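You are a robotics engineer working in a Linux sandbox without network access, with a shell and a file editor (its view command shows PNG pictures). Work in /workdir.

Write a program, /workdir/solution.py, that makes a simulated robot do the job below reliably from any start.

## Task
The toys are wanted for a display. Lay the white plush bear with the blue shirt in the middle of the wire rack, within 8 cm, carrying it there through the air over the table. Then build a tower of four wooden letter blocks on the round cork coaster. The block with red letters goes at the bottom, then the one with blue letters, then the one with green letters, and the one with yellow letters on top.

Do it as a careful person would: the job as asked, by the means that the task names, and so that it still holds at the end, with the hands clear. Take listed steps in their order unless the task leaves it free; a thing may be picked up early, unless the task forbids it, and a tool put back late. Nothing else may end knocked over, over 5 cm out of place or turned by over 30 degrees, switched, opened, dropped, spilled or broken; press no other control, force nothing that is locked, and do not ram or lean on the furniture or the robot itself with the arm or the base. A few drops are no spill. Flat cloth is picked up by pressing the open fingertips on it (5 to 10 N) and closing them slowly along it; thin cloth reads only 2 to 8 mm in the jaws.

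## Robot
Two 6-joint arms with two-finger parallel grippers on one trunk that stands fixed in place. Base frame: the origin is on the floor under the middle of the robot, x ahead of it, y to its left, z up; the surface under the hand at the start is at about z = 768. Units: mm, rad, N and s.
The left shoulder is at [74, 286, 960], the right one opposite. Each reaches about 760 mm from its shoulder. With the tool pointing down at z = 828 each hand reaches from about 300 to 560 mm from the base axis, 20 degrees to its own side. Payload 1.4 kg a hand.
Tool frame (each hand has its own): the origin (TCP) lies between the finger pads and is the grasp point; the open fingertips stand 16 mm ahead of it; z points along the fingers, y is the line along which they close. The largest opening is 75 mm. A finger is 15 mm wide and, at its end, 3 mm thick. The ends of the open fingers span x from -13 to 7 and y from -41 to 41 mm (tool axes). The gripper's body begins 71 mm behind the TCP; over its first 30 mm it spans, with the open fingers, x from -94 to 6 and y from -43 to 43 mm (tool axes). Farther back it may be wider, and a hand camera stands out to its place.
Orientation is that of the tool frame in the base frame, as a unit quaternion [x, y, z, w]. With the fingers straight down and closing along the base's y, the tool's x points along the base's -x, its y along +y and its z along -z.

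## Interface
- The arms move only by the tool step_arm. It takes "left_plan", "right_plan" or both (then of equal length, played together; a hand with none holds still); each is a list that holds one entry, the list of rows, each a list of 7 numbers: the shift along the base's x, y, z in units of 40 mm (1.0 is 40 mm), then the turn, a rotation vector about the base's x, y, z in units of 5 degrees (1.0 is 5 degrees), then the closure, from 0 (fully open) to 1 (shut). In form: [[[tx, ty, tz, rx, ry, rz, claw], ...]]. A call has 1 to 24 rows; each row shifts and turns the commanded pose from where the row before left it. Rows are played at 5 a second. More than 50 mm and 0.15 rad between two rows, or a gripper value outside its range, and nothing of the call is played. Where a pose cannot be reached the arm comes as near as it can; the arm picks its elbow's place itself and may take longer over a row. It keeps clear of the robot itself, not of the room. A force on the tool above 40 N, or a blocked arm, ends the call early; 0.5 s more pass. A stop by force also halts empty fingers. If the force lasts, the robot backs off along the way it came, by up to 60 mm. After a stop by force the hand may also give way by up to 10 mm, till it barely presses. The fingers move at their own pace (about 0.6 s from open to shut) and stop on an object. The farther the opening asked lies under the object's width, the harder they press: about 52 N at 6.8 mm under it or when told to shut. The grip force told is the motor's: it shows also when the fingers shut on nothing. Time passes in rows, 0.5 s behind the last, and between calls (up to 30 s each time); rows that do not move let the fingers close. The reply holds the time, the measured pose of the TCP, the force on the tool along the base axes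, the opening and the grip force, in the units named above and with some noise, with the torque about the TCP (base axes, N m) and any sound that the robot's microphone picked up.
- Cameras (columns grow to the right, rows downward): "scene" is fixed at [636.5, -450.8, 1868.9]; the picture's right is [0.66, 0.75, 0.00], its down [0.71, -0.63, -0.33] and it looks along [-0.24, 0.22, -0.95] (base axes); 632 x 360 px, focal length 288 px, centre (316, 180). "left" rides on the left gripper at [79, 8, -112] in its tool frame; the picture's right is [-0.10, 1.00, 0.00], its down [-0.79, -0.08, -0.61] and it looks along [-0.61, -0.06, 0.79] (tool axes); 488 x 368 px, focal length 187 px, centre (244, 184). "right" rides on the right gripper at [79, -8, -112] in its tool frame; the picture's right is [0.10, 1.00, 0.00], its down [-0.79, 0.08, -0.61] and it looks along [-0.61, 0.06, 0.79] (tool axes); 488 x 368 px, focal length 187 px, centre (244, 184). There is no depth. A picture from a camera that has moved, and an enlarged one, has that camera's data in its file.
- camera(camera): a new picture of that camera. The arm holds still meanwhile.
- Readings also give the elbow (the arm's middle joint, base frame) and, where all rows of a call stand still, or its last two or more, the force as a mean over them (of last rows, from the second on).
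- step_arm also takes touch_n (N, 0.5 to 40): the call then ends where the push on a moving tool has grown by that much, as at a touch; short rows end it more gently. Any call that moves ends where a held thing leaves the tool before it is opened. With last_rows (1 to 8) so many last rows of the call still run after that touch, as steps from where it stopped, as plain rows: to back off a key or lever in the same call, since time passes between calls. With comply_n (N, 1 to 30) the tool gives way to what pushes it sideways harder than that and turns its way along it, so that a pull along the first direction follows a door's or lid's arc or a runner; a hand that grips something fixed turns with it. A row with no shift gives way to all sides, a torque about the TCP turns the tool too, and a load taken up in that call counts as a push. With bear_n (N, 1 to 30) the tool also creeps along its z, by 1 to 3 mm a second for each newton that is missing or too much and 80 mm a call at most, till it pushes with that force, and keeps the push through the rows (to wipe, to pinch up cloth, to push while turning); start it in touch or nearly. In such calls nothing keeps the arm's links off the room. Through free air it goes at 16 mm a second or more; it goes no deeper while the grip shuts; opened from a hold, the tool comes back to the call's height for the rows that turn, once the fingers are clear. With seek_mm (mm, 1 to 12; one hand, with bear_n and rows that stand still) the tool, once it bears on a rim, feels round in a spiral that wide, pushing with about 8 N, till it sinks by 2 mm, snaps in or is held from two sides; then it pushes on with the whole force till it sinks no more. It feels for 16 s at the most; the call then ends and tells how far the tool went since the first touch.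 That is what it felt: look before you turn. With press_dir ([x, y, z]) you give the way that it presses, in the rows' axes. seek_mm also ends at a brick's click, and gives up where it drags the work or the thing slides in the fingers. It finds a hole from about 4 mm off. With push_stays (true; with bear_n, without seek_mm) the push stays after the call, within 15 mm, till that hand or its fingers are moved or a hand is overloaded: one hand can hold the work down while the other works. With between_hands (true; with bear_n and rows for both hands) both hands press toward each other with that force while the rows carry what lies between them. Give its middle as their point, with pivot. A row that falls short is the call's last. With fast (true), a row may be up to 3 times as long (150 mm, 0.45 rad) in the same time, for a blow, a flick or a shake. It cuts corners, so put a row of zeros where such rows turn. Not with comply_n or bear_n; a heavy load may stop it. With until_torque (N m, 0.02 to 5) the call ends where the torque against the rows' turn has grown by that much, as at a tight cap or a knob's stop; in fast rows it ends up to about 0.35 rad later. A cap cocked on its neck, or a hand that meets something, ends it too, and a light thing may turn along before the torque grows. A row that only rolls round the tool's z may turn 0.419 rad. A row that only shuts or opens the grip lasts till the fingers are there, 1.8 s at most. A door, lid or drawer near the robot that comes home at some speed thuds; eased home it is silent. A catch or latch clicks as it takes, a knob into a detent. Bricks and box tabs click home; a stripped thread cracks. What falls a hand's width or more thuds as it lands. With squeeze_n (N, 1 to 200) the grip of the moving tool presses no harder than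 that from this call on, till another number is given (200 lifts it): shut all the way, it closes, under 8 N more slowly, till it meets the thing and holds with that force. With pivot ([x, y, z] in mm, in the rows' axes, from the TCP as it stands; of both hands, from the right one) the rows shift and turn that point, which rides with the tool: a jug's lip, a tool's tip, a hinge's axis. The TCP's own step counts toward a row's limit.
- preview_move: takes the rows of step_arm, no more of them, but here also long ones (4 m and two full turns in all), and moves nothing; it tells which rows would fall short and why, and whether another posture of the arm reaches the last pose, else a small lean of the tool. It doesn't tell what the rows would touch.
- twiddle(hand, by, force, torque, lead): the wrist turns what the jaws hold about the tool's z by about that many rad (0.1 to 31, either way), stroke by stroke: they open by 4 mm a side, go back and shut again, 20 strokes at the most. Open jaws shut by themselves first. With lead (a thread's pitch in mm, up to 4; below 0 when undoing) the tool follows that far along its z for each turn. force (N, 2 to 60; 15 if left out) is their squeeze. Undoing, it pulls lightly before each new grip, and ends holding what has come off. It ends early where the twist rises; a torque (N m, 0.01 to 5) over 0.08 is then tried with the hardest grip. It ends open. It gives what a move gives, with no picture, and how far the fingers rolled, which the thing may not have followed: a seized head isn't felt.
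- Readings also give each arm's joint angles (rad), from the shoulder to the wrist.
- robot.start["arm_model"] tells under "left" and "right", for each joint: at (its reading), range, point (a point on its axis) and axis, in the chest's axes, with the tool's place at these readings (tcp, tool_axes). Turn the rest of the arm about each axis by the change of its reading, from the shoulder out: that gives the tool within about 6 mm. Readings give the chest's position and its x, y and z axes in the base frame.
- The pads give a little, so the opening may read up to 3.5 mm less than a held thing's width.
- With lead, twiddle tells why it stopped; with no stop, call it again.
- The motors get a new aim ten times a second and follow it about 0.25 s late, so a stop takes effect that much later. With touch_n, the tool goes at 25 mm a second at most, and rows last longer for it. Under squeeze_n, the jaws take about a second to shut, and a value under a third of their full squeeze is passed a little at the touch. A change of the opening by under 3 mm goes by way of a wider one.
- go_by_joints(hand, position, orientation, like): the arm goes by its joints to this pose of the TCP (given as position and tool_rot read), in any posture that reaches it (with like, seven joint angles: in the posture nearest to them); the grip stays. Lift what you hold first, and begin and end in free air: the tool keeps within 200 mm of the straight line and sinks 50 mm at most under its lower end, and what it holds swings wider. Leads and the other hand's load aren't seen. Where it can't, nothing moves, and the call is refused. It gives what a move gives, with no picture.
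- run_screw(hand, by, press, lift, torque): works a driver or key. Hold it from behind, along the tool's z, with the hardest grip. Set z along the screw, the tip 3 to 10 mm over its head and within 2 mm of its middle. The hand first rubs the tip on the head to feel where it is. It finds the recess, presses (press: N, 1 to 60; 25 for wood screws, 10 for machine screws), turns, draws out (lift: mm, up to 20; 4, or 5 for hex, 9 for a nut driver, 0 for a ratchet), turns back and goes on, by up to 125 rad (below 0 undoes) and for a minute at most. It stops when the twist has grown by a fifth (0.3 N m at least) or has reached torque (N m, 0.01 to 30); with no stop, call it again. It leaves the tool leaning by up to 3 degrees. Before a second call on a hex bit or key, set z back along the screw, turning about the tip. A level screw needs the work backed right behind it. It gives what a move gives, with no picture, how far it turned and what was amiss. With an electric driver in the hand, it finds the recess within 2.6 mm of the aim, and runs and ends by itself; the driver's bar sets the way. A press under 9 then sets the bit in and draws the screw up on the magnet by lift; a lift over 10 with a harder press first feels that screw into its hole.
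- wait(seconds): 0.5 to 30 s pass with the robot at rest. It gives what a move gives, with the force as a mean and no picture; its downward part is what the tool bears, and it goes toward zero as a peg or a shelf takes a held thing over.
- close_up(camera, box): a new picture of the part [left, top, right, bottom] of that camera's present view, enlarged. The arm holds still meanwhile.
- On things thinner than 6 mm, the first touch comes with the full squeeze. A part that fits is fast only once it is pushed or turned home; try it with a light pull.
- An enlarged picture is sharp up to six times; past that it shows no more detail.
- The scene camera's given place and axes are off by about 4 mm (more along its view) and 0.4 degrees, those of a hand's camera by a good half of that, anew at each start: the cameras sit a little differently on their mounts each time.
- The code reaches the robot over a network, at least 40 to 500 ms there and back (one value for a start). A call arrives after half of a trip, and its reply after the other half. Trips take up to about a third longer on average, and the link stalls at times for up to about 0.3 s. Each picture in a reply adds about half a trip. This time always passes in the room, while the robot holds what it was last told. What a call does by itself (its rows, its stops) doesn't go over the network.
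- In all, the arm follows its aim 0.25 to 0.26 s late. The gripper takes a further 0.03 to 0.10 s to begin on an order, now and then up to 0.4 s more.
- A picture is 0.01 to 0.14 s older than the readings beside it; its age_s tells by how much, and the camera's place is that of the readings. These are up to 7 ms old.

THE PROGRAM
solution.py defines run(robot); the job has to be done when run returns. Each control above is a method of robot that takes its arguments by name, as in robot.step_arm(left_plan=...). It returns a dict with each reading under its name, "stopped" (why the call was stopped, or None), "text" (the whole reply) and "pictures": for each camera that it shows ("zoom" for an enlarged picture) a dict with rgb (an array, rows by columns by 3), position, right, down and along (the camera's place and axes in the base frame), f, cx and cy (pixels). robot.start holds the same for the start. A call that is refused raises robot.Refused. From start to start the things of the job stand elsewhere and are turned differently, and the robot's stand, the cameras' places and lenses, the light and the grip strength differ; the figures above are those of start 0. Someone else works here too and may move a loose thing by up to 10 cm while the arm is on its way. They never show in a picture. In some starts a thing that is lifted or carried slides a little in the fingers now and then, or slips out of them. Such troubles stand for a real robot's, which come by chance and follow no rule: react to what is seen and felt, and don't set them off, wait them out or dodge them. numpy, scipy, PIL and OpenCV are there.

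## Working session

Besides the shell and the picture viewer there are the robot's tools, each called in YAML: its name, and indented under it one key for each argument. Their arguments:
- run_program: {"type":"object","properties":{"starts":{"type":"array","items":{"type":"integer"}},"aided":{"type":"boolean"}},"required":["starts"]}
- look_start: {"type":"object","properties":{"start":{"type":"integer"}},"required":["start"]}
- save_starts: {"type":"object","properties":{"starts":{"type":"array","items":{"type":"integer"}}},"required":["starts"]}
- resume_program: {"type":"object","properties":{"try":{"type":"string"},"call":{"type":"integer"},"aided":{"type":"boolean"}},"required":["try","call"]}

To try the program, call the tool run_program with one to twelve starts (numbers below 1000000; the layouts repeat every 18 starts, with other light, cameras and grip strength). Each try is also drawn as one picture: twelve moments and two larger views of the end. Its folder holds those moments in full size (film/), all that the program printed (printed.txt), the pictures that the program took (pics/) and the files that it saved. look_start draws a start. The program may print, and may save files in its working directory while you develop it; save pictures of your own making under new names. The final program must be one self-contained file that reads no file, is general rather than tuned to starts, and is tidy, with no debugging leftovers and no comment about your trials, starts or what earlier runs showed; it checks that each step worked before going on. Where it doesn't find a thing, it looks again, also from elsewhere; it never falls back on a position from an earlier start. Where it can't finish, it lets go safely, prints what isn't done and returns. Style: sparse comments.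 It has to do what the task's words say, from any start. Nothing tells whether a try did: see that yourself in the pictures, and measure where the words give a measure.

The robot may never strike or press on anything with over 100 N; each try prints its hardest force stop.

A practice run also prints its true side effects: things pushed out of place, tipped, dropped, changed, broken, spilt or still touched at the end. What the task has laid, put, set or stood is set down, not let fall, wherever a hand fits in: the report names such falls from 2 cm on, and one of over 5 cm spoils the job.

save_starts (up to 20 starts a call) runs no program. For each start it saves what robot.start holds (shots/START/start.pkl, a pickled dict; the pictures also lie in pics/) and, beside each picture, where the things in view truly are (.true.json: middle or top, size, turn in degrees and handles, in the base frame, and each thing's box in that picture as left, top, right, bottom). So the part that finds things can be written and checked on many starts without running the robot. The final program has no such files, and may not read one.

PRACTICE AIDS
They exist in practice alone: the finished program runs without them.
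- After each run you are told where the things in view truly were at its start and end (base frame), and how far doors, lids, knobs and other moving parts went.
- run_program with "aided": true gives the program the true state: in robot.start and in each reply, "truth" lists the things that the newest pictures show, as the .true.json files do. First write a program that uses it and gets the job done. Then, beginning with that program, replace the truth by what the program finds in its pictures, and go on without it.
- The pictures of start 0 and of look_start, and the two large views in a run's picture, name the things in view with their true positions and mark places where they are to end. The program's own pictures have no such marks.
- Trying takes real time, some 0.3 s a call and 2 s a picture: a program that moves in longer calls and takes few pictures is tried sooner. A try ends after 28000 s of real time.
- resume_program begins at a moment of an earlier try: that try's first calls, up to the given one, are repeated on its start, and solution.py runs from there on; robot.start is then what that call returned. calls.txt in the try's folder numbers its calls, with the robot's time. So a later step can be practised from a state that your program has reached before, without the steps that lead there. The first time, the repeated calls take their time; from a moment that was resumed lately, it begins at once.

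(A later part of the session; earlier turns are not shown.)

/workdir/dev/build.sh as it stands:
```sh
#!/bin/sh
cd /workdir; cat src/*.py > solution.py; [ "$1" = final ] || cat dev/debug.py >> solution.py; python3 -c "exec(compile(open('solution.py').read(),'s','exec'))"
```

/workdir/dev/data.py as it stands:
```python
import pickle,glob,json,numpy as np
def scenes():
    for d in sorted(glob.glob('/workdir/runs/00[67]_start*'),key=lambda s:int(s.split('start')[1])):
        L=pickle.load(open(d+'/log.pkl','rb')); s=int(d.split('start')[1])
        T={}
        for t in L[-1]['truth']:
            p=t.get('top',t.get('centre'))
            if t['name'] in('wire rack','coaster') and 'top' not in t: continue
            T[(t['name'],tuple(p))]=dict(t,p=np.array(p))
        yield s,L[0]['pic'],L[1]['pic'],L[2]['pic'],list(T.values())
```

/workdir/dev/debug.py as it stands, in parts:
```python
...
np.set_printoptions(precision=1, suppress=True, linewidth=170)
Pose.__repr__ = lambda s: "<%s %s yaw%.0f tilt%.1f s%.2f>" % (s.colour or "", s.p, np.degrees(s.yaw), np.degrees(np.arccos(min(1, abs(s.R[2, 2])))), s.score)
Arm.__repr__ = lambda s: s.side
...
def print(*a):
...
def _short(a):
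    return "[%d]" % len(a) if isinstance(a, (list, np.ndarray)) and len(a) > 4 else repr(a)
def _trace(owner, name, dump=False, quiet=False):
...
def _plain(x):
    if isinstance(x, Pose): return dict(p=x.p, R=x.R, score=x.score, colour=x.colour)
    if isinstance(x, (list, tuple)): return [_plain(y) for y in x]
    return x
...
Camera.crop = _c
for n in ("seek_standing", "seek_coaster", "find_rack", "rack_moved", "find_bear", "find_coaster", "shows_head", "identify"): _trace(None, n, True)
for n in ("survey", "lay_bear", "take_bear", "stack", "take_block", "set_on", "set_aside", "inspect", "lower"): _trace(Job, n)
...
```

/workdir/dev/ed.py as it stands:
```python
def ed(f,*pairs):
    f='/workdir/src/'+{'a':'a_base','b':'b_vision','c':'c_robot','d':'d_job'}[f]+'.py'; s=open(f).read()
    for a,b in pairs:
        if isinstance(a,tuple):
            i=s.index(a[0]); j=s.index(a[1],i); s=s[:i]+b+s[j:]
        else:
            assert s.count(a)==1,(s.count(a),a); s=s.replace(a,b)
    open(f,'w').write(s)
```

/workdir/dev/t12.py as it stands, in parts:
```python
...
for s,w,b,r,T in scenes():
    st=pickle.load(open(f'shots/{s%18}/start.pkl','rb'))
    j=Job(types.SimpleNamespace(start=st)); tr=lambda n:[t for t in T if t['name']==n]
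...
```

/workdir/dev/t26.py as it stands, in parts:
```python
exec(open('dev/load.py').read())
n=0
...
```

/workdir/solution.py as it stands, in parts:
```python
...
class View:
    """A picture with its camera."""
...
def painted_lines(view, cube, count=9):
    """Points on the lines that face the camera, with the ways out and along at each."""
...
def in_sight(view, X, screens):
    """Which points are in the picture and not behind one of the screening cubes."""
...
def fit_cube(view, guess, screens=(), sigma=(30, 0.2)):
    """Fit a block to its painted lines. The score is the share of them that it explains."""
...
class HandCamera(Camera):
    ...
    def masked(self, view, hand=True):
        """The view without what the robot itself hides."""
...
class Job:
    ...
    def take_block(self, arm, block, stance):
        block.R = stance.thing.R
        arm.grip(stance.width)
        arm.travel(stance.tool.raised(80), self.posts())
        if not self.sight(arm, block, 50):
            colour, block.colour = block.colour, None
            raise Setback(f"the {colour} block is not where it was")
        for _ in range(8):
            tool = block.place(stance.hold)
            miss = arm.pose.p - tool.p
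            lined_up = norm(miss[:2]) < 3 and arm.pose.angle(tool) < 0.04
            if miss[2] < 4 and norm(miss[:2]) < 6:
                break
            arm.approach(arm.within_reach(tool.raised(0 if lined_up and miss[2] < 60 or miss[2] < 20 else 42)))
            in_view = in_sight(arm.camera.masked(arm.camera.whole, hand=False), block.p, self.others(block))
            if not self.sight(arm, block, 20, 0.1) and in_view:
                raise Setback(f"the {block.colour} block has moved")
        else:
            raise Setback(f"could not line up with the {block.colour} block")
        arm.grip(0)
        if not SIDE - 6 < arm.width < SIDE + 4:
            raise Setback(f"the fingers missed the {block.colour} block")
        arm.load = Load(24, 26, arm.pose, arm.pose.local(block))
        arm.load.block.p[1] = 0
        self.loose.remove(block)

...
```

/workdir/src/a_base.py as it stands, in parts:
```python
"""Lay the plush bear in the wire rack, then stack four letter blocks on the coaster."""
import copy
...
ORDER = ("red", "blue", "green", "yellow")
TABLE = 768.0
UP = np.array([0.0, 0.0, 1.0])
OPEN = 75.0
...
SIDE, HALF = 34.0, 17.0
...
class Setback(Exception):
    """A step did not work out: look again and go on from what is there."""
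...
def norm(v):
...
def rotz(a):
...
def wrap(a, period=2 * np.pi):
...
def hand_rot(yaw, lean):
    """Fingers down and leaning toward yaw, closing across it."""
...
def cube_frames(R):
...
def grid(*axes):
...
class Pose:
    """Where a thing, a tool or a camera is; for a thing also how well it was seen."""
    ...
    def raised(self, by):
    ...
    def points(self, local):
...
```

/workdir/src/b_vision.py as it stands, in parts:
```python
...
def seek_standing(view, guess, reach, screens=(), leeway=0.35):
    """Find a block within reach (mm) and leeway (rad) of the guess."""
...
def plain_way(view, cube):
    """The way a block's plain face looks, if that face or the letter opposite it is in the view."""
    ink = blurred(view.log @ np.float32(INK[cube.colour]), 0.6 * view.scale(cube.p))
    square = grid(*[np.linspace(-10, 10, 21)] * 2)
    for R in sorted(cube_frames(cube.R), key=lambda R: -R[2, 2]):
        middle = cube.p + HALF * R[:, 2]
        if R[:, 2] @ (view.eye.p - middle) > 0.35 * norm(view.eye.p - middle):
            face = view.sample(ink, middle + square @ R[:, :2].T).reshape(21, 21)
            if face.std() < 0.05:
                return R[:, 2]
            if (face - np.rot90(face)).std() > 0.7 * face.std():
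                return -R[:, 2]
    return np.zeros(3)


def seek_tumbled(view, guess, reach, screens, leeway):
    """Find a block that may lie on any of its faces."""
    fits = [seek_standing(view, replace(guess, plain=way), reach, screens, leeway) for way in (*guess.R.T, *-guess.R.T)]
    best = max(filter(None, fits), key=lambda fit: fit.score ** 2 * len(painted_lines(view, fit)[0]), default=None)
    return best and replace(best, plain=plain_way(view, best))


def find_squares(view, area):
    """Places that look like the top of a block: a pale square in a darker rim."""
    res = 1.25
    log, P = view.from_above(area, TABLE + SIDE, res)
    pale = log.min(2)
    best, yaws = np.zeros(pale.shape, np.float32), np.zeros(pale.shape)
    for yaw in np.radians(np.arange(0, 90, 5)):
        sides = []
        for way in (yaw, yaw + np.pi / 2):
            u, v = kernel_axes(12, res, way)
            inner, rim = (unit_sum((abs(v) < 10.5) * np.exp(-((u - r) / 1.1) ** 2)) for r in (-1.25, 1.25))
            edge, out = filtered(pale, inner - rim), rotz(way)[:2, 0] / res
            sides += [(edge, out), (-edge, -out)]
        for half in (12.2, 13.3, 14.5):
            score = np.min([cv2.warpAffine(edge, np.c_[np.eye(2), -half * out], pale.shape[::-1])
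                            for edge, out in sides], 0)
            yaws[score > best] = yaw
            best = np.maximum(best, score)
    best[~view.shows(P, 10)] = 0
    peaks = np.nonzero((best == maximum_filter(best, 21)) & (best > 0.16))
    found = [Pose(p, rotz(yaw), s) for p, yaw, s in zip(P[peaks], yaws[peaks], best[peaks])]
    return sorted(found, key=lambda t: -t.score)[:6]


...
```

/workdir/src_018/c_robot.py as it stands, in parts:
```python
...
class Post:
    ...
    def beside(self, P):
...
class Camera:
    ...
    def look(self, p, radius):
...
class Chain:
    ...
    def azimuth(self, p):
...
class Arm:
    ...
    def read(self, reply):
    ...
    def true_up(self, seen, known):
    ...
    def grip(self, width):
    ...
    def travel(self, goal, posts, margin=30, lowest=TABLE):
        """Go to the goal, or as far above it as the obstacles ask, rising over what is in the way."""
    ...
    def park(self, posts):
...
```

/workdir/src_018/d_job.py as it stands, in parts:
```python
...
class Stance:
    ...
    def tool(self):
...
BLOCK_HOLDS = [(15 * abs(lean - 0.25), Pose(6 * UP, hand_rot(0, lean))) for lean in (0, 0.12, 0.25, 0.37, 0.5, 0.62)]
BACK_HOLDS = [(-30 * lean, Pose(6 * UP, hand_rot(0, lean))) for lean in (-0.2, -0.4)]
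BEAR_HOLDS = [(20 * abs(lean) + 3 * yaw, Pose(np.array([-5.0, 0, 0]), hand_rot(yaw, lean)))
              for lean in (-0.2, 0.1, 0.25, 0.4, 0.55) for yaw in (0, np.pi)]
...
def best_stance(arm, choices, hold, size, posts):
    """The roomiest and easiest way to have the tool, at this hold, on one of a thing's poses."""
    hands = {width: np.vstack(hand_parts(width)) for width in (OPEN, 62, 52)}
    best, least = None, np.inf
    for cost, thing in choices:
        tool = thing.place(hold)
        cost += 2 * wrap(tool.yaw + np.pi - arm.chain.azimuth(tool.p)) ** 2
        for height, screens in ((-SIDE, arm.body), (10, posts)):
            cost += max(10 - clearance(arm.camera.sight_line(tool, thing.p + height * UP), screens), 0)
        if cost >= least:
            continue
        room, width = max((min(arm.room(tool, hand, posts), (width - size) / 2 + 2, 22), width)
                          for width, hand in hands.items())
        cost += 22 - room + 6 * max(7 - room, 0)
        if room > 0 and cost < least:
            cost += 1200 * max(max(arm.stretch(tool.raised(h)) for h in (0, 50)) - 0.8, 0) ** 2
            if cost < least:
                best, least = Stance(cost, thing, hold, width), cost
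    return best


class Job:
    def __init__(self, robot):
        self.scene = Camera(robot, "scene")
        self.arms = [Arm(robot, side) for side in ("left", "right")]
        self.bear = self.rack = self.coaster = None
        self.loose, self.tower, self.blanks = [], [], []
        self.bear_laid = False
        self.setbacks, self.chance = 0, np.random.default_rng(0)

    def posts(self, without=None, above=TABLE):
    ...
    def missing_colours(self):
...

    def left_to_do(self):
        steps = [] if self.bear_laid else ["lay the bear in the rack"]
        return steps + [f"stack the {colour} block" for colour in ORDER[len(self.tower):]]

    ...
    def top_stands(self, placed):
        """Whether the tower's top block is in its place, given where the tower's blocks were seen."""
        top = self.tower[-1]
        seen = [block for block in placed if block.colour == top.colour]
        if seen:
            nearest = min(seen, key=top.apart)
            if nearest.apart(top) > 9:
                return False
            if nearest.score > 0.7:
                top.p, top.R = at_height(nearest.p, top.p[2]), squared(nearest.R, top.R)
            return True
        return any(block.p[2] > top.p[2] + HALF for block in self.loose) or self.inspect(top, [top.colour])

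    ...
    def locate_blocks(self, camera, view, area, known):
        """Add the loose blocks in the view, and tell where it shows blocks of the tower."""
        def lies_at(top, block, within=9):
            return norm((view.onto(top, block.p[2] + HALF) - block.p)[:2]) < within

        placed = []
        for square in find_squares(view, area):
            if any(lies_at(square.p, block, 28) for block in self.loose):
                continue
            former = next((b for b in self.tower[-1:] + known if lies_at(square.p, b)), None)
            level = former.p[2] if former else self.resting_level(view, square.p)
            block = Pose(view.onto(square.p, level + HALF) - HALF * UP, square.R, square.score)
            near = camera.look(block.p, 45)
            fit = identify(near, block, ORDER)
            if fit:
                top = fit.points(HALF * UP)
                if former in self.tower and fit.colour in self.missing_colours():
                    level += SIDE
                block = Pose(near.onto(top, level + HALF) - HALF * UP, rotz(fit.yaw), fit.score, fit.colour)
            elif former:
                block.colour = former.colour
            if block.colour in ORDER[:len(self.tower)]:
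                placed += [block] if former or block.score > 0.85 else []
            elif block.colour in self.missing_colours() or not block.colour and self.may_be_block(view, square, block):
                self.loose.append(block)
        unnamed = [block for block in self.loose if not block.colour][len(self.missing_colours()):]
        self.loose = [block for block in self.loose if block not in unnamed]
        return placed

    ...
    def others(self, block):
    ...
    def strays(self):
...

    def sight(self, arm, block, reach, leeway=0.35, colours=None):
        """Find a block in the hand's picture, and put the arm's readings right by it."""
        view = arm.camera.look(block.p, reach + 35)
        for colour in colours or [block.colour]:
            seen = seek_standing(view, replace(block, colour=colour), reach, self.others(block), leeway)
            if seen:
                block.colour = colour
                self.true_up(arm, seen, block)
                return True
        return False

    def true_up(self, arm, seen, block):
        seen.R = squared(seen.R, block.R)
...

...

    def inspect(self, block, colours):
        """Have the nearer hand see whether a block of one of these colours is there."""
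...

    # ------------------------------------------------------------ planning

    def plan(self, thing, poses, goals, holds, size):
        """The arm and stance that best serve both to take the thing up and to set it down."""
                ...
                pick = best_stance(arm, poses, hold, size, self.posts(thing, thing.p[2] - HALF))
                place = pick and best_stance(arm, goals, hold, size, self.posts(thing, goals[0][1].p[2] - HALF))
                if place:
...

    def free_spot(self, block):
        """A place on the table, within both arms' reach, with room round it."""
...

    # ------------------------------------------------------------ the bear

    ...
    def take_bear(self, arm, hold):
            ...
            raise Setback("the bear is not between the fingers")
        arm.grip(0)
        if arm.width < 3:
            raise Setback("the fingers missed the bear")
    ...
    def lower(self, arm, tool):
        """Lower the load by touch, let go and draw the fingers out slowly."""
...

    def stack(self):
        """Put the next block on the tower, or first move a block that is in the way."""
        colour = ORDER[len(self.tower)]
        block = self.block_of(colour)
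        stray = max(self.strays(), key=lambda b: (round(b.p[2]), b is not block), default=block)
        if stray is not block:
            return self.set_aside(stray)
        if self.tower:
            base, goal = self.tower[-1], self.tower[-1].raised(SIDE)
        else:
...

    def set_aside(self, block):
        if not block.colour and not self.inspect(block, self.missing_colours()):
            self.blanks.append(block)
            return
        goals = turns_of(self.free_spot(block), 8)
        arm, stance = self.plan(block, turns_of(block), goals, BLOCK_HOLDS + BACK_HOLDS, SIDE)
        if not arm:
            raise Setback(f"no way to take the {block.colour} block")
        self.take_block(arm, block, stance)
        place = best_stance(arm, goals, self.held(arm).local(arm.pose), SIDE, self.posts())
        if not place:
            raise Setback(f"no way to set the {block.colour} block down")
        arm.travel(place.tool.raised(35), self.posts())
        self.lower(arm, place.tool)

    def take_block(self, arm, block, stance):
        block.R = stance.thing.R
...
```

```bash
cd /workdir; python3 - <<'E'
exec(open('/workdir/dev/ed.py').read())
ed('b',
 ("def seek_tumbled(view, guess, reach, screens, leeway):","def seek_tumbled(view, guess, reach, screens):"),
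 ("reach, screens, leeway) for way in","reach, screens) for way in"),
 ('''def find_squares(view, area):
    """Places that look like the top of a block: a pale square in a darker rim."""''',
  '''def find_squares(view, area, plain_too):
    """Places that look like the top of a block: a pale square in a darker rim or, fainter, a plain face."""'''),
 ('''        for half in (12.2, 13.3, 14.5):
            score = np.min([cv2.warpAffine(edge, np.c_[np.eye(2), -half * out], pale.shape[::-1])
                            for edge, out in sides], 0)
''','''        for half, gain in [(12.2, 1), (13.3, 1), (14.5, 1)] + [(16, 1.7)] * plain_too:
            score = gain * np.min([cv2.warpAffine(edge, np.c_[np.eye(2), -half * out], pale.shape[::-1])
                                   for edge, out in sides], 0)
'''))
ed('d',
 ("BEAR_HOLDS = [","ROLL_HOLDS = [(10, Pose(np.array([8.0, 0, 8]), hand_rot(0, -0.7))), (30, Pose(np.array([-8.0, 0, 8]), hand_rot(0, 0.87)))]\nBEAR_HOLDS = ["),
 ('''        cost += 2 * wrap(tool.yaw + np.pi - arm.chain.azimuth(tool.p)) ** 2
''','''        cost += 2 * wrap(tool.yaw + np.pi - arm.chain.azimuth(tool.p)) ** 2
        if cost >= least or tool.points(hands[OPEN])[:, 2].min() < TABLE:
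            continue
'''),
 ('''screens), 0)
        if cost >= least:
            continue
''','''screens), 0)
'''),
 ("        self.bear_laid = False\n        self.setbacks","        self.bear_laid, self.handled = False, set()\n        self.setbacks"),
 ("    def left_to_do(self):",'''    def may_have_tumbled(self):
        return self.handled & set(ORDER[len(self.tower):])

    def left_to_do(self):'''),
 ("self.inspect(top, [top.colour])","self.inspect(top)"),
 ("in find_squares(view, area):","in find_squares(view, area, bool(self.may_have_tumbled())):"),
 (("    def sight(self, arm","    def true_up(self, arm"),'''    def sight(self, arm, block, reach, leeway=0.35):
        """Find a block in the hand's picture, and put the arm's readings right by it."""
        seen = seek_standing(arm.camera.look(block.p, reach + 35), block, reach, self.others(block), leeway)
        if seen:
            self.true_up(arm, seen, block)
        return bool(seen)

'''),
 (("    def inspect(self","    # ------------------------------------------------------------ planning"),'''    def inspect(self, block):
        """Have the nearer hand see whether a block is there, which one it is and how it lies."""
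        arm = min(self.arms, key=lambda a: norm(a.chain.points[0] - block.p))
        found = False
        for aside in (0, 0.6, -0.6):
            yaw = arm.chain.azimuth(block.p) + aside
            arm.travel(Pose(block.p + 70 * UP - rotz(yaw) @ [30, 0, 0], hand_rot(yaw, 0.35)), self.posts())
            view = arm.camera.look(block.p, 85)
            for colour in [block.colour] if block.colour else self.missing_colours():
                seek = seek_tumbled if colour in self.may_have_tumbled() else seek_standing
                if seen := seek(view, replace(block, colour=colour), 50, self.others(block)):
                    found, block.colour, block.plain = True, colour, seen.plain
                    self.true_up(arm, seen, block)
                    break
            if found and block.plain.any():
                break
        arm.park(self.posts())
        if not found:
            self.blanks.append(block)
        return found

    def block_of(self, colour):
        for block in [b for b in self.loose if not b.colour]:
            if colour in self.missing_colours() and not self.inspect(block):
                self.loose.remove(block)
        for block in self.loose:
            if block.colour == colour:
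                return block
        raise Setback(f"the {colour} block was not where it seemed to be")

'''),
 (("    def free_spot(self","    # ------------------------------------------------------------ the bear"),'''    def free_spots(self, block):
        """Poses for a block on the table before the robot, the cheaper the more room there is round them."""
        spots = grid((320, 370, 420), (-120, -60, 0, 60, 120), (TABLE + HALF,))
        rooms = np.min([post.beside(spots) for post in self.posts(block)], 0)
        return [(max(80 - room, 0) / 2 + abs(spot[1]) / 30, Pose(spot, rotz(a)))
                for spot, room in zip(spots, rooms) if room > 30 for a in np.arange(8) * np.pi / 4]

'''),
 (("    def stack(self):","        if self.tower:\n            base, goal"),'''    def stack(self):
        """Put the next block on the tower, or first see to a block that is in the way or has tumbled."""
        block = self.block_of(ORDER[len(self.tower)])
        first = max(self.strays(), key=lambda b: (round(b.p[2]), b is not block), default=block)
        if (not first.colour or first.colour in self.may_have_tumbled()) and not self.inspect(first):
            raise Setback("a block was not where it seemed to be")
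        if first is not block or block.plain[2] > -0.7:
            return self.set_aside(first)
'''),
 (("    def set_aside(self","    def take_block"),'''    def set_aside(self, block):
        """Move a block to a free spot, rolling it on the way toward having its letter on top."""
        poses = [(60 * (1 + R[:, 2] @ block.plain), replace(block, R=R)) for R in cube_frames(block.R)]
        goals = self.free_spots(block)
        arm, stance = self.plan(block, poses, goals, BLOCK_HOLDS + BACK_HOLDS + ROLL_HOLDS, SIDE)
        if not arm:
            raise Setback(f"no way to take the {block.colour} block")
        self.take_block(arm, block, stance)
        place = best_stance(arm, goals, stance.hold, SIDE, self.posts())
        if not place:
            raise Setback(f"no way to set the {block.colour} block down")
        arm.travel(place.tool.raised(35), self.posts())
        self.lower(arm, place.tool)

'''),
 ("        arm.grip(0)\n        if not SIDE - 6","        self.handled.add(block.colour)\n        arm.grip(0)\n        if not SIDE - 6"),
 ("place = pick and best_stance(arm, goals, hold, size, self.posts(thing, goals[0][1].p[2] - HALF))","place = pick and goals and best_stance(arm, goals, hold, size, self.posts(thing, goals[0][1].p[2] - HALF))"),
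)
E
cat > dev/t27.py <<'E'
exec(open('dev/load.py').read())
import types
rng=np.random.default_rng(1)
for s,w,b,r,T in list(scenes())[::2]:
    st=pickle.load(open(f'shots/{s%18}/start.pkl','rb'))
    j=Job(types.SimpleNamespace(start=st)); tr=lambda n:[t for t in T if t['name']==n]
    t=tr('wire rack')[0]; j.rack=Pose(t['p'],rotz(np.radians(t['yaw']))); j.bear=Pose(j.rack.p+30*UP,rotz(0.9)); j.coaster=Pose(tr('coaster')[0]['p'],np.eye(3))
    B={tuple(t['p']):t for t in tr('letter block')}
    j.loose=[Pose(t['p'],rotz(np.radians(t['yaw'])),colour=c) for t,c in zip(B.values(),ORDER)]
    j.loose.pop(0); j.tower=[Pose(j.coaster.p+HALF*UP,np.eye(3),colour='red')]
    bl=j.loose[0]; o=f'{s} {bl.p[:2]}'
    for way in (UP,*bl.R.T[:2],*-bl.R.T[:2]):
        bl.plain=way; t0=time.time()
        poses = [(60 * (1 + R[:, 2] @ bl.plain), replace(bl, R=R)) for R in cube_frames(bl.R)]; goals=j.free_spots(bl)
        arm,stn=j.plan(bl,poses,goals,BLOCK_HOLDS+BACK_HOLDS+ROLL_HOLDS,SIDE)
        if arm:
            pl=best_stance(arm,goals,stn.hold,SIDE,j.posts(bl))
            o+=f' | {arm.side[0]} lean{np.degrees(np.arccos(-stn.tool.R[2,2])):.0f} {"roll" if stn.thing.R[2,2]<0.5 else "flat"} {stn.thing.R[:,2]@way:.0f} c{stn.cost:.0f}/{pl.cost:.0f} {time.time()-t0:.0f}s'
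        else: o+=' | NONE'
    print(o,flush=True)
E
time python3 dev/t27.py
```

```text
0 [ 471. -187.] | r lean50 roll 0 c60/12 7s | r lean50 roll -1 c0/12 7s | r lean14 flat 0 c60/3 6s | r lean14 flat 0 c60/3 6s | r lean50 roll -1 c6/12 6s
2 [431. -80.] | r lean50 roll 0 c61/16 11s | r lean14 flat 0 c61/4 10s | r lean14 flat 0 c61/4 9s | r lean14 flat 0 c61/4 9s | r lean50 roll -1 c1/16 10s
4 [ 493. -183.] | r lean50 roll 0 c61/24 8s | r lean29 flat 0 c61/11 6s | r lean29 flat 0 c61/11 6s | r lean50 roll -1 c12/24 6s | r lean50 roll -1 c1/24 6s
6 [ 463. -111.] | r lean50 roll 0 c60/16 10s | r lean29 flat 0 c60/3 10s | r lean29 flat 0 c60/3 10s | r lean29 flat 0 c60/3 10s | r lean50 roll -1 c0/16 10s
8 [482. -52.] | r lean50 roll 0 c65/12 11s | r lean50 roll -1 c5/12 9s | r lean29 flat 0 c72/4 8s | r lean29 flat 0 c72/4 8s | l lean50 roll -1 c30/19 10s
28 [ 422. -188.] | r lean50 roll 0 c61/12 6s | r lean14 flat 0 c61/4 7s | r lean50 roll -1 c1/12 7s | r lean14 flat 0 c61/4 6s | r lean14 flat 0 c61/4 6s
30 [ 422. -134.] | r lean40 roll 0 c73/4 9s | r lean14 flat 0 c60/3 9s | l lean50 roll -1 c42/7 8s | r lean50 roll -1 c24/23 10s | r lean40 roll -1 c13/4 8s
32 [318. -98.] | r lean50 roll 0 c61/8 10s | r lean50 roll -1 c1/8 11s | r lean14 flat 0 c61/2 11s | l lean50 roll -1 c14/25 13s | r lean14 flat 0 c61/2 10s
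34 [ 447. -111.] | r lean50 roll 0 c63/15 8s | l lean50 roll -1 c46/7 7s | l lean50 roll -1 c30/7 7s | r lean50 roll -1 c3/15 10s | r lean14 flat 0 c60/3 8s
real	6m20.034s
user	6m19.311s
sys	0m0.756s
```

```bash
cd /workdir; python3 - <<'E'
exec(open('/workdir/dev/ed.py').read())
ed('d',
 ('''        self.take_block(arm, block, stance)
        place = best_stance(arm, goals, stance.hold, SIDE, self.posts())
''','''        self.take_block(arm, block, stance)
        # A block is easiest to roll while its plain face looks away from the robot.
        goals = [(cost - 25 * (goal.R @ stance.thing.R.T @ block.plain)[0], goal) for cost, goal in goals]
        place = best_stance(arm, goals, stance.hold, SIDE, self.posts())
'''),
 ("    for cost, thing in choices:\n","    for cost, thing in sorted(choices, key=lambda choice: choice[0]):\n"))
E
cat > dev/t27.py <<'E'
exec(open('dev/load.py').read())
import types
rng=np.random.default_rng(1)
for s,w,b,r,T in list(scenes())[int(sys.argv[1])::4]:
    st=pickle.load(open(f'shots/{s%18}/start.pkl','rb'))
    j=Job(types.SimpleNamespace(start=st)); tr=lambda n:[t for t in T if t['name']==n]
    t=tr('wire rack')[0]; j.rack=Pose(t['p'],rotz(np.radians(t['yaw']))); j.bear=Pose(j.rack.p+30*UP,rotz(0.9)); j.coaster=Pose(tr('coaster')[0]['p'],np.eye(3))
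    B={tuple(t['p']):t for t in tr('letter block')}
    j.loose=[Pose(t['p'],rotz(np.radians(t['yaw'])),colour=c) for t,c in zip(B.values(),ORDER)]
    j.loose.pop(0); j.tower=[Pose(j.coaster.p+HALF*UP,np.eye(3),colour='red')]
    b0=j.loose[0]; o=f'{s} {b0.p[:2]}'
    for way in (UP,*b0.R.T[:2],*-b0.R.T[:2]):
      bl=j.loose[0]=replace(b0,plain=way); o+=' |'
      for k in range(4):
        poses = [(60 * (1 + R[:, 2] @ bl.plain), replace(bl, R=R)) for R in cube_frames(bl.R)]; goals=j.free_spots(bl)
        arm,stn=j.plan(bl,poses,goals,BLOCK_HOLDS+BACK_HOLDS+ROLL_HOLDS,SIDE)
        if not arm: o+=' NONE'; break
        goals = [(cost - 25 * (goal.R @ stn.thing.R.T @ bl.plain)[0], goal) for cost, goal in goals]
        pl=best_stance(arm,goals,stn.hold,SIDE,j.posts(bl))
        o+=f' {arm.side[0]}{"R" if stn.thing.R[2,2]<0.5 else "f"}{np.degrees(np.arccos(-stn.tool.R[2,2])):.0f}'
        bl=j.loose[0]=replace(pl.thing,colour='blue',plain=pl.thing.R@stn.thing.R.T@bl.plain)
        if bl.plain[2]<-0.7: o+=' ok'; break
    print(o,flush=True)
E
export OMP_NUM_THREADS=1; time (python3 dev/t27.py 0 & python3 dev/t27.py 2; wait)
```

```text
0 [ 471. -187.] | rR50 lR50 ok | rR50 ok | rf14 rR50 ok | rf14 lR50 ok | rR50 ok
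4 [ 493. -183.] | rR50 lR50 ok | rf29 rR50 ok | rf29 lR50 ok | rR50 ok | rR50 ok
2 [431. -80.] | rR50 lR50 ok | rf14 rR50 ok | rf14 rf14 rR50 ok | rf14 rR50 ok | rR50 ok
8 [482. -52.] | rR50 rf14 rR50 ok | rR50 ok | rf29 rR50 ok | rf29 rR50 ok | lR50 ok
6 [ 463. -111.] | rR50 rf14 rR50 ok | rf29 rR50 ok | rf29 lR50 ok | rf29 lR50 ok | rR50 ok
30 [ 422. -134.] | rR40 lR50 ok | rf14 lR50 ok | lR50 ok | rR50 ok | rR40 ok
28 [ 422. -188.] | rR50 rR50 ok | rf14 rf14 rf14 rf14 | rR50 ok | rf14 rR50 ok | rf14 rf14 rf14 rf14
34 [ 447. -111.] | rR50 lR50 ok | lR50 ok | lR50 ok | rR50 ok | rf14 lR50 ok
32 [318. -98.] | rR50 rR50 ok | rR50 ok | rf14 rf14 rR50 ok | lR50 ok | rf14 rR50 ok
real	6m15.123s
user	11m22.471s
sys	0m1.325s
```

```bash
cd /workdir; sed -i 's/poses = \[(60 \* (1 + R/poses = [(100 * (1 + R/' src/d_job.py; cat > dev/stress2.py <<'E'


# ======== stress hooks: turn blocks over on purpose
_rng = np.random.default_rng(int(abs(time.time() * 1000)) % 10 ** 6)
_E = {c: int(n) for c, n in zip(_rng.permutation(ORDER), (1, 2, 0, 0))}
_stack = Job.stack
def _evil(self):
    colour = ORDER[len(self.tower)]
    if not _E[colour]: return _stack(self)
    block = self.block_of(colour)
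    if colour in self.handled: self.inspect(block)
    print("Looking: TURN OVER", colour, block.plain)
    poses = [(200 * (1 - R[:, 2] @ block.plain) + 30 * _rng.random(), replace(block, R=R)) for R in cube_frames(block.R)]
    goals = [(c + 15 * _rng.random(), g) for c, g in self.free_spots(block)]
    arm, stance = self.plan(block, poses, goals, ROLL_HOLDS, SIDE)
    if arm:
        self.take_block(arm, block, stance)
        place = best_stance(arm, goals, stance.hold, SIDE, self.posts())
        arm.travel(place.tool.raised(35), self.posts()); self.lower(arm, place.tool)
    _E[colour] -= 1; self.setbacks = -1
Job.stack = _evil
E
python3 - <<'E'
s=open('/workdir/dev/debug.py').read()
s=s.replace('"shows_head", "identify")','"shows_head", "identify", "seek_tumbled")').replace('''"<%s %s yaw%.0f tilt%.1f s%.2f>" % (s.colour or "", s.p,''','''"<%s %s yaw%.0f tilt%.1f s%.2f>" % ((s.colour or "") + ("" if s.plain[2] < -0.7 else " plain%s" % s.plain), s.p,''').replace("score=x.score, colour=x.colour)","score=x.score, colour=x.colour, plain=x.plain)").replace("len(a) > 4 else","len(a) > 3 else")
open('/workdir/dev/debug.py','w').write(s)
E
dev/build.sh; cat dev/stress2.py >> solution.py
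```

```text
(no output)
```

run_program:
  starts: [125,126,127,128,129,130]

```text
start 125: the program ran to its end; ended at 872 s after 404 calls; force stops 0; side effects: none; picture: runs/019_start125/film.png
truly, at the start (base frame, mm): plush toy middle [287.0, -203.0, 797.0]; wire rack top [434.0, -454.0, 778.0], turned 180.0 degrees; letter block middle [216.0, 198.0, 785.0], turned -104.0 degrees; coaster top [227.0, 82.0, 774.0], turned -172.0 degrees; letter block middle [394.0, -36.0, 785.0], turned 1.0 degrees; letter block middle [346.0, 145.0, 785.0], turned 69.0 degrees; letter block middle [318.0, 89.0, 785.0], turned -76.0 degrees; coaster middle [227.0, 82.0, 771.0], turned -172.0 degrees; wire rack middle [434.0, -454.0, 823.0], turned 179.0 degrees; network plug A middle [711.0, -57.0, 774.0], turned 110.0 degrees
truly, at the end (base frame, mm): plush toy middle [435.0, -457.0, 807.0]; wire rack top [434.0, -454.0, 778.0], turned 180.0 degrees; letter block middle [227.0, 82.0, 791.0], turned -114.0 degrees; coaster top [227.0, 82.0, 774.0], turned -172.0 degrees; letter block middle [228.0, 82.0, 825.0], turned 66.0 degrees; letter block middle [230.0, 83.0, 859.0], turned 155.0 degrees; letter block middle [233.0, 86.0, 893.0], turned 67.0 degrees; wire rack middle [434.0, -454.0, 823.0], turned 179.0 degrees
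truly, parts that move: latch of network plug A turns from 0 (shut) to 4 (open) degrees: -0 at the start, -0 to -0 on the way, -0 at the end
Looking: TURN OVER blue [-0. -0. -1.]
Looking: TURN OVER yellow [-0. -0. -1.]
Looking: TURN OVER yellow [0. 0. 0.]
Done: the bear lies in the rack and the tower stands on the coaster.
real 1081 s, cpu 213 s, 205 pictures

start 126: the program ran to its end; ended at 650 s after 286 calls; force stops 0; side effects: block red tipped; picture: runs/019_start126/film.png
truly, at the start (base frame, mm): plush toy middle [337.0, -253.0, 797.0]; wire rack top [386.0, -558.0, 778.0], turned -50.0 degrees; letter block middle [256.0, 40.0, 785.0], turned 109.0 degrees; coaster top [285.0, -70.0, 774.0], turned -36.0 degrees; letter block middle [471.0, -187.0, 785.0], turned 33.0 degrees; letter block middle [422.0, 109.0, 785.0], turned 51.0 degrees; letter block middle [416.0, 13.0, 785.0], turned 25.0 degrees; coaster middle [285.0, -70.0, 771.0], turned -36.0 degrees; wire rack middle [386.0, -558.0, 823.0], turned -51.0 degrees
truly, at the end (base frame, mm): plush toy middle [380.0, -540.0, 808.0]; letter block middle [319.0, 108.0, 785.0], turned -13.0 degrees; coaster top [285.0, -70.0, 774.0], turned -36.0 degrees; letter block middle [471.0, -187.0, 785.0], turned 33.0 degrees; letter block middle [422.0, 109.0, 785.0], turned 51.0 degrees; letter block middle [416.0, 13.0, 785.0], turned 25.0 degrees; wire rack middle [386.0, -558.0, 823.0], turned -51.0 degrees
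Looking: TURN OVER red [-0. -0. -1.]
Looking: TURN OVER red [ 0. -1.  0.]
Looking again: the red block has moved.
Looking: TURN OVER red [ 0. -1. -0.]
Looking again: the red block has moved.
Looking: TURN OVER red [ 0. -1.  0.]
Looking again: the red block has moved.
Looking: TURN OVER red [ 0. -1.  0.]
Looking again: the red block has moved.
Looking: TURN OVER red [ 0. -1. -0.]
Looking again: the red block has moved.
Looking: TURN OVER red [ 0. -1.  0.]
Looking again: the red block has moved.
Looking: TURN OVER red [ 0. -1. -0.]
Looking again: the red block has moved.
Not done: stack the red block, stack the blue block, stack the green block, stack the yellow block.
real 897 s, cpu 267 s, 176 pictures

start 127: the program ran to its end; ended at 904 s after 466 calls; force stops 0; side effects: block yellow tipped; picture: runs/019_start127/film.png
truly, at the start (base frame, mm): plush toy middle [387.0, -203.0, 797.0]; wire rack top [518.0, -499.0, 778.0], turned -172.0 degrees; letter block middle [391.0, 226.0, 785.0], turned -156.0 degrees; coaster top [369.0, -32.0, 774.0], turned -31.0 degrees; letter block middle [497.0, -93.0, 785.0], turned 8.0 degrees; letter block middle [506.0, 116.0, 785.0], turned 76.0 degrees; letter block middle [543.0, -9.0, 785.0], turned 163.0 degrees; coaster middle [369.0, -32.0, 771.0], turned -31.0 degrees
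truly, at the end (base frame, mm): plush toy middle [522.0, -486.0, 806.0]; letter block middle [372.0, -33.0, 791.0], turned 133.0 degrees; coaster top [369.0, -32.0, 774.0], turned -31.0 degrees; letter block middle [373.0, -33.0, 825.0], turned 43.0 degrees; letter block middle [371.0, -34.0, 859.0], turned 43.0 degrees; letter block middle [312.0, 121.0, 785.0], turned -45.0 degrees
truly, parts that move: latch of network plug A turns from 0 (shut) to 4 (open) degrees: -0 at the start, -0 to -0 on the way, -0 at the end
Looking: TURN OVER blue [-0. -0. -1.]
Looking: TURN OVER yellow [-0. -0. -1.]
Looking: TURN OVER yellow [-0.7 -0.7  0. ]
Looking again: the yellow block has moved.
Looking: TURN OVER yellow [-0.7 -0.7  0. ]
Looking again: the yellow block has moved.
Looking: TURN OVER yellow [-0.7 -0.7  0. ]
Looking again: the yellow block has moved.
Looking: TURN OVER yellow [-0.7 -0.7  0. ]
Looking again: the yellow block has moved.
Looking: TURN OVER yellow [-0.7 -0.7  0. ]
Looking again: the yellow block has moved.
Looking: TURN OVER yellow [-0.7 -0.7  0. ]
Looking again: the yellow block has moved.
Looking: TURN OVER yellow [-0.7 -0.7  0. ]
Looking again: the yellow block has moved.
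Not done: stack the yellow block.
real 1073 s, cpu 202 s, 256 pictures

start 128: the program ran to its end; ended at 717 s after 400 calls; force stops 0; side effects: none; picture: runs/019_start128/film.png
truly, at the start (base frame, mm): plush toy middle [337.0, -203.0, 797.0]; wire rack top [453.0, -496.0, 778.0], turned -117.0 degrees; letter block middle [328.0, 166.0, 785.0], turned -42.0 degrees; coaster top [300.0, -45.0, 774.0], turned -169.0 degrees; letter block middle [431.0, -80.0, 785.0], turned 160.0 degrees; letter block middle [457.0, 224.0, 785.0], turned 42.0 degrees; letter block middle [485.0, 38.0, 785.0], turned -67.0 degrees; coaster middle [300.0, -45.0, 771.0], turned -169.0 degrees; wire rack middle [453.0, -496.0, 823.0], turned -118.0 degrees
truly, at the end (base frame, mm): plush toy middle [450.0, -464.0, 803.0]; wire rack top [453.0, -496.0, 778.0], turned -117.0 degrees; letter block middle [303.0, -47.0, 791.0], turned 124.0 degrees; coaster top [300.0, -45.0, 774.0], turned -169.0 degrees; letter block middle [304.0, -47.0, 825.0], turned 124.0 degrees; letter block middle [305.0, -47.0, 859.0], turned 34.0 degrees; letter block middle [306.0, -48.0, 893.0], turned -56.0 degrees; wire rack middle [453.0, -496.0, 823.0], turned -118.0 degrees
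truly, parts that move: latch of network plug A turns from 0 (shut) to 4 (open) degrees: -0 at the start, -0 to -0 on the way, -0 at the end
Looking: TURN OVER red [-0. -0. -1.]
Looking: TURN OVER blue [-0. -0. -1.]
Looking: TURN OVER blue [0. 0. 0.]
Done: the bear lies in the rack and the tower stands on the coaster.
real 977 s, cpu 226 s, 221 pictures

start 129: the program ran to its end; ended at 663 s after 363 calls; force stops 0; side effects: none; picture: runs/019_start129/film.png
truly, at the start (base frame, mm): plush toy middle [337.0, -253.0, 797.0]; wire rack top [399.0, -613.0, 778.0], turned 91.0 degrees; letter block middle [257.0, 33.0, 785.0], turned 51.0 degrees; coaster top [336.0, -115.0, 774.0], turned 2.0 degrees; letter block middle [481.0, -187.0, 785.0], turned -4.0 degrees; letter block middle [414.0, -25.0, 785.0], turned -2.0 degrees; letter block middle [492.0, -90.0, 785.0], turned -15.0 degrees; coaster middle [336.0, -115.0, 771.0], turned 2.0 degrees; wire rack middle [399.0, -613.0, 823.0], turned 90.0 degrees
truly, at the end (base frame, mm): plush toy middle [412.0, -594.0, 804.0]; letter block middle [336.0, -115.0, 791.0], turned 33.0 degrees; coaster top [336.0, -115.0, 774.0], turned 2.0 degrees; letter block middle [336.0, -115.0, 825.0], turned 33.0 degrees; letter block middle [337.0, -114.0, 859.0], turned 33.0 degrees; letter block middle [338.0, -114.0, 893.0], turned 123.0 degrees; wire rack middle [399.0, -613.0, 823.0], turned 90.0 degrees
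truly, parts that move: latch of network plug A turns from 0 (shut) to 4 (open) degrees: -0 at the start, -0 to -0 on the way, -0 at the end
Looking: TURN OVER blue [-0. -0. -1.]
Looking again: the blue block has moved.
Looking: TURN OVER yellow [-0. -0. -1.]
Looking: TURN OVER yellow [0. 0. 0.]
Done: the bear lies in the rack and the tower stands on the coaster.
real 906 s, cpu 217 s, 200 pictures

start 130: the program ran to its end; ended at 676 s after 330 calls; force stops 0; side effects: block red tipped; picture: runs/019_start130/film.png
truly, at the start (base frame, mm): plush toy middle [337.0, -253.0, 797.0]; wire rack top [399.0, -571.0, 778.0], turned 52.0 degrees; letter block middle [299.0, 99.0, 785.0], turned -127.0 degrees; coaster top [309.0, -63.0, 774.0], turned -143.0 degrees; letter block middle [493.0, -183.0, 785.0], turned 144.0 degrees; letter block middle [395.0, 64.0, 785.0], turned 127.0 degrees; letter block middle [486.0, -77.0, 785.0], turned 61.0 degrees; coaster middle [309.0, -63.0, 771.0], turned -143.0 degrees; wire rack middle [399.0, -571.0, 823.0], turned 51.0 degrees
truly, at the end (base frame, mm): plush toy middle [393.0, -562.0, 805.0]; wire rack top [399.0, -571.0, 778.0], turned 52.0 degrees; letter block middle [317.0, 110.0, 785.0], turned 54.0 degrees; coaster top [309.0, -63.0, 774.0], turned -143.0 degrees; letter block middle [493.0, -183.0, 785.0], turned 144.0 degrees; letter block middle [395.0, 64.0, 785.0], turned 127.0 degrees; letter block middle [486.0, -77.0, 785.0], turned 61.0 degrees; wire rack middle [399.0, -571.0, 823.0], turned 51.0 degrees
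Looking: TURN OVER red [-0. -0. -1.]
Looking again: the red block has moved.
Looking: TURN OVER red [-0. -0. -1.]
Looking: TURN OVER red [-0.7 -0.7 -0. ]
Looking again: the red block has moved.
Looking: TURN OVER red [-0.7 -0.7 -0. ]
Looking again: the red block has moved.
Looking: TURN OVER red [-0.7 -0.7 -0. ]
Looking again: the red block has moved.
Looking: TURN OVER red [-0.7 -0.7 -0. ]
Looking again: the red block has moved.
Looking: TURN OVER red [-0.7 -0.7 -0. ]
Looking again: the red block has moved.
Looking: TURN OVER red [-0.7 -0.7 -0. ]
Looking again: the red block has moved.
Looking: TURN OVER red [-0.7 -0.7 -0. ]
Looking again: the red block has moved.
Not done: stack the red block, stack the blue block, stack the green block, stack the yellow block.
real 971 s, cpu 316 s, 212 pictures
```

```bash
cd /workdir; for s in 126 127 130; do n=$(grep -n "has moved" runs/019_start$s/trace.txt | sed -n 2p | cut -d: -f1); echo == $s; sed -n "$((n-9)),$((n))p" runs/019_start$s/trace.txt | cut -c1-230; done; echo; grep -n "seek_tumbled\|>> set_aside\|TURN\|>> take_block" runs/019_start128/trace.txt | cut -c1-220
```

```text
== 126
   #128 move t=288.0 right rows 24 at [466.2, -211.0, 922.8] w 75.2 F [0.0, 0.8, 2.3] 
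   #129 move t=291.1 right rows 12 at [312.0, 104.9, 886.8] w 75.2 F [-0.6, -0.5, 1.6] 
   seek_standing view79 <red plain[ 0. -1. -0.] [321.7 112.3 785. ] yaw0 tilt90.0 s1.00> 50 -> <red plain[ 0. -1. -0.] [321.5 112.  785.3] yaw48 tilt89.9 s1.00>
   true_up d [ 0.2  0.3 -0.3] [ 0.1 -0.1 -0.2] s1.00 shift [ 9.5  0.  -8.4] twist [ 0.   2.1 -3.7] tool < [322.9 106.8 878.4] yaw-89 tilt50.1 s0.00>
   #131 move t=293.2 right rows 5 at [311.3, 103.6, 843.4] w 75.2 F [0.0, 0.7, 1.6] 
   seek_standing view80 <red plain[ 0. -1. -0.] [321.7 112.3 785. ] yaw0 tilt90.0 s1.00> 20 -> <red plain[ 0. -1. -0.] [322.5 112.5 784.5] yaw-128 tilt89.9 s1.00>
   true_up d [-0.8 -0.2  0.5] [-0.1  0.1  0.3] s1.00 shift [ 8.8 -0.1 -7.9] twist [-0.2  2.2 -3.8] tool < [321.4 105.5 835.5] yaw-89 tilt49.8 s0.00>
   #133 move t=295.2 right rows 5 at [312.8, 102.9, 800.0] w 75.2 F [-0.1, 0.8, 1.6] 
   seek_standing view81 <red plain[ 0. -1. -0.] [321.7 112.3 785. ] yaw0 tilt90.0 s1.00> 20 -> None
Looking again: the red block has moved.
== 127
   #322 move t=602.9 right rows 24 at [438.6, -77.8, 912.3] w 74.9 F [0.0, -1.6, -1.6] 
   #323 move t=605.5 right rows 9 at [322.9, 101.6, 889.7] w 74.9 F [0.4, -0.5, 2.0] 
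   seek_standing view178 <yellow plain[-0.7 -0.7  0. ] [317.2 115.4 785. ] yaw0 tilt90.0 s1.00> 50 -> <yellow plain[-0.7 -0.7  0. ] [317.  114.7 786.3] yaw-40 tilt90.0 s1.00>
   true_up d [ 0.2  0.7 -1.3] [-0.1 -0.1 -0. ] s1.00 shift [-6.8  8.  10. ] twist [-0.  -3.8 -0.9] tool < [316.7 109.5 899.7] yaw-135 tilt50.6 s0.00>
   #325 move t=608.3 right rows 7 at [315.7, 102.2, 826.5] w 74.9 F [0.2, -2.6, 1.9] 
   seek_standing view179 <yellow plain[-0.7 -0.7  0. ] [317.2 115.4 785. ] yaw0 tilt90.0 s1.00> 20 -> <yellow plain[-0.7 -0.7  0. ] [317.1 116.3 783.9] yaw122 tilt90.0 s1.00>
   true_up d [ 0.1 -0.9  1.1] [ 0.  0. -0.] s1.00 shift [-6.6  7.1 11.1] twist [-0.  -3.8 -0.9] tool < [309.4 109.2 837.8] yaw-135 tilt49.8 s0.00>
   #327 move t=610.5 right rows 5 at [317.6, 104.2, 780.7] w 74.9 F [0.3, -0.2, 2.5] 
   seek_standing view180 <yellow plain[-0.7 -0.7  0. ] [317.2 115.4 785. ] yaw0 tilt90.0 s1.00> 20 -> None
Looking again: the yellow block has moved.
== 130
   #126 move t=257.7 left rows 2 at [72.9, 515.9, 1000.9] w 74.8 F [0.6, 1.2, 0.2] 
   #127 move t=263.2 left rows 24 at [313.4, 103.0, 899.6] w 74.8 F [-1.6, 2.8, -0.6] 
   seek_standing view82 <red plain[-0.7 -0.7 -0. ] [315.6 113.2 785. ] yaw0 tilt90.0 s1.00> 50 -> <red plain[-0.7 -0.7 -0. ] [319.2 113.7 789.2] yaw-174 tilt89.2 s1.00>
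   true_up d [-3.6 -0.5 -4.2] [-0.1  1.   1.3] s1.00 shift [-6.3  4.9 -6.3] twist [-0.3  1.5 -0. ] tool < [307.9 108.2 894. ] yaw-133 tilt48.4 s0.00>
   #129 move t=265.4 left rows 6 at [317.0, 102.0, 842.1] w 74.8 F [-0.5, 2.7, 1.1] 
   seek_standing view83 <red plain[-0.7 -0.7 -0. ] [315.6 113.2 785. ] yaw0 tilt90.0 s1.00> 20 -> <red plain[-0.7 -0.7 -0. ] [314.8 112.6 784.6] yaw154 tilt89.9 s1.00>
   true_up d [0.7 0.6 0.4] [0.1 0.3 0.3] s1.00 shift [-5.3  5.4 -5.9] twist [-0.8  1.6  0. ] tool < [312.5 107.9 836.7] yaw-134 tilt50.0 s0.00>
   #131 move t=267.2 left rows 5 at [316.1, 100.4, 799.3] w 74.8 F [-0.2, -0.1, 1.0] 
   seek_standing view84 <red plain[-0.7 -0.7 -0. ] [315.6 113.2 785. ] yaw0 tilt90.0 s1.00> 20 -> None
Looking again: the red block has moved.

52:Looking: TURN OVER red [-0. -0. -1.]
54:>> take_block left <red [317.  171.5 785. ] yaw48 tilt0.0 s1.00> Stance(215.1 < [311.7 165.6 793. ] yaw-132 tilt49.9 s0.00> w75)
95:   seek_tumbled view61 <red [316.5 117.9 785. ] yaw-2 tilt0.0 s1.00> 50 -> <red plain[0. 0. 0.] [308.  119.6 786. ] yaw-1 tilt2.2 s1.00>
104:   seek_tumbled view62 <red plain[0. 0. 0.] [316.5 117.9 785. ] yaw-2 tilt0.0 s1.00> 50 -> <red plain[0. 0. 0.] [317.7 116.3 785.5] yaw-2 tilt1.2 s0.99>
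113:   seek_tumbled view63 <red plain[0. 0. 0.] [316.5 117.9 785. ] yaw-2 tilt0.0 s1.00> 50 -> <red plain[-0. -1.  0.] [313.2 121.6 785.1] yaw-3 tilt2.4 s1.00>
118:>> set_aside <red plain[-0. -1.  0.] [316.5 117.9 785. ] yaw-2 tilt0.0 s1.00>
120:>> take_block left <red plain[-0. -1.  0.] [316.5 117.9 785. ] yaw-2 tilt0.0 s1.00> Stance(2.1 < [316.9 125.8 793. ] yaw88 tilt49.9 s0.00> w75)
162:   seek_tumbled view83 <red [315.1 123.  785. ] yaw3 tilt0.0 s0.97> 50 -> <red [312.1 121.8 786.6] yaw1 tilt2.0 s1.00>
168:>> take_block left <red [315.1 123.  785. ] yaw3 tilt0.0 s0.97> Stance(0.9 < [315.1 123.  791. ] yaw-177 tilt14.3 s0.00> w75)
220:Looking: TURN OVER blue [-0. -0. -1.]
222:>> take_block right <blue [420.3 -75.7 785. ] yaw69 tilt0.0 s0.99> Stance(220.0 < [417.4 -83.2 793. ] yaw-111 tilt49.9 s0.00> w75)
263:   seek_tumbled view122 <blue [ 360.5 -120.7  785. ] yaw39 tilt0.0 s1.00> 50 -> <blue plain[0. 0. 0.] [ 362.1 -108.1  784.9] yaw37 tilt4.2 s1.00>
272:   seek_tumbled view123 <blue plain[0. 0. 0.] [ 360.5 -120.7  785. ] yaw39 tilt0.0 s1.00> 50 -> <blue plain[0. 0. 0.] [ 365.6 -130.5  784. ] yaw39 tilt3.6 s0.94>
281:   seek_tumbled view124 <blue plain[0. 0. 0.] [ 360.5 -120.7  785. ] yaw39 tilt0.0 s1.00> 50 -> <blue plain[0. 0. 0.] [ 359.1 -101.8  786.3] yaw39 tilt7.0 s1.00>
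286:Looking: TURN OVER blue [0. 0. 0.]
288:>> take_block right <blue plain[0. 0. 0.] [ 360.5 -120.7  785. ] yaw39 tilt0.0 s1.00> Stance(216.7 < [ 354.3 -125.7  793. ] yaw-141 tilt49.8 s0.00> w62)
326:   seek_tumbled view140 <blue [ 421.4 -115.4  785. ] yaw45 tilt0.0 s0.86> 50 -> <blue plain[0. 0. 0.] [ 424.3 -109.9  779.9] yaw45 tilt1.6 s1.00>
335:   seek_tumbled view141 <blue plain[0. 0. 0.] [ 421.4 -115.4  785. ] yaw45 tilt0.0 s0.86> 50 -> <blue plain[0. 0. 0.] [ 426.3 -125.4  783.3] yaw45 tilt3.8 s1.00>
344:   seek_tumbled view142 <blue plain[0. 0. 0.] [ 421.4 -115.4  785. ] yaw45 tilt0.0 s0.86> 50 -> <blue plain[-0.7  0.7  0.1] [421.6 -96.8 786.7] yaw44 tilt6.9 s1.00>
349:>> set_aside <blue plain[-0.7  0.7  0.1] [ 421.4 -115.4  785. ] yaw45 tilt0.0 s0.86>
351:>> take_block right <blue plain[-0.7  0.7  0.1] [ 421.4 -115.4  785. ] yaw45 tilt0.0 s0.86> Stance(19.2 < [ 427.  -121.1  793. ] yaw135 tilt40.2 s0.00> w75)
393:   seek_tumbled view159 <blue [381.7  61.5 785. ] yaw4 tilt0.0 s0.94> 50 -> <blue [383.   60.8 785.7] yaw4 tilt2.0 s1.00>
399:>> take_block left <blue [381.7  61.5 785. ] yaw4 tilt0.0 s0.94> Stance(1.0 < [381.7  61.5 791. ] yaw-176 tilt14.3 s0.00> w75)
453:>> take_block left <green [447.  229.4 785. ] yaw42 tilt0.0 s1.00> Stance(0.9 < [447.  229.4 791. ] yaw132 tilt21.2 s0.00> w75)
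494:>> take_block left <yellow [474.8  42.5 785. ] yaw23 tilt0.0 s0.82> Stance(0.8 < [474.8  42.5 791. ] yaw113 tilt35.5 s0.00> w75)
```

```bash
cd /workdir; python3 - <<'E'
exec(open('/workdir/dev/ed.py').read())
ed('d',
 ('''            in_view = in_sight(arm.camera.masked(arm.camera.whole, hand=False), block.p, self.others(block))
''','''            whole = arm.camera.masked(arm.camera.whole, hand=False)
            in_view = in_sight(whole, painted_lines(whole, block)[0], self.others(block)).sum() > 30
'''),
 ("for aside in (0, 0.6, -0.6):","for aside in (0, 0.9, -0.9):"))
ed('b',("> 0.35 * norm(view.eye.p - middle)","> 0.3 * norm(view.eye.p - middle)"))
E
python3 - <<'E'
exec(open('/workdir/dev/load.py').read())
v=View(np.zeros((10,10,3),np.uint8),Pose(np.zeros(3),np.eye(3)),100,np.array([5,5.]))
c=Pose(np.array([0,0,200.]),np.eye(3)); X=painted_lines(v,c)[0]; print(X.shape,in_sight(v,X,[c]).sum())
print(fit_cube(v,replace(c,colour='red')), seek_standing(v,replace(c,colour='red'),5))
E
dev/build.sh; cat dev/stress2.py >> solution.py
```

```text
(0, 3) 0
None None
```

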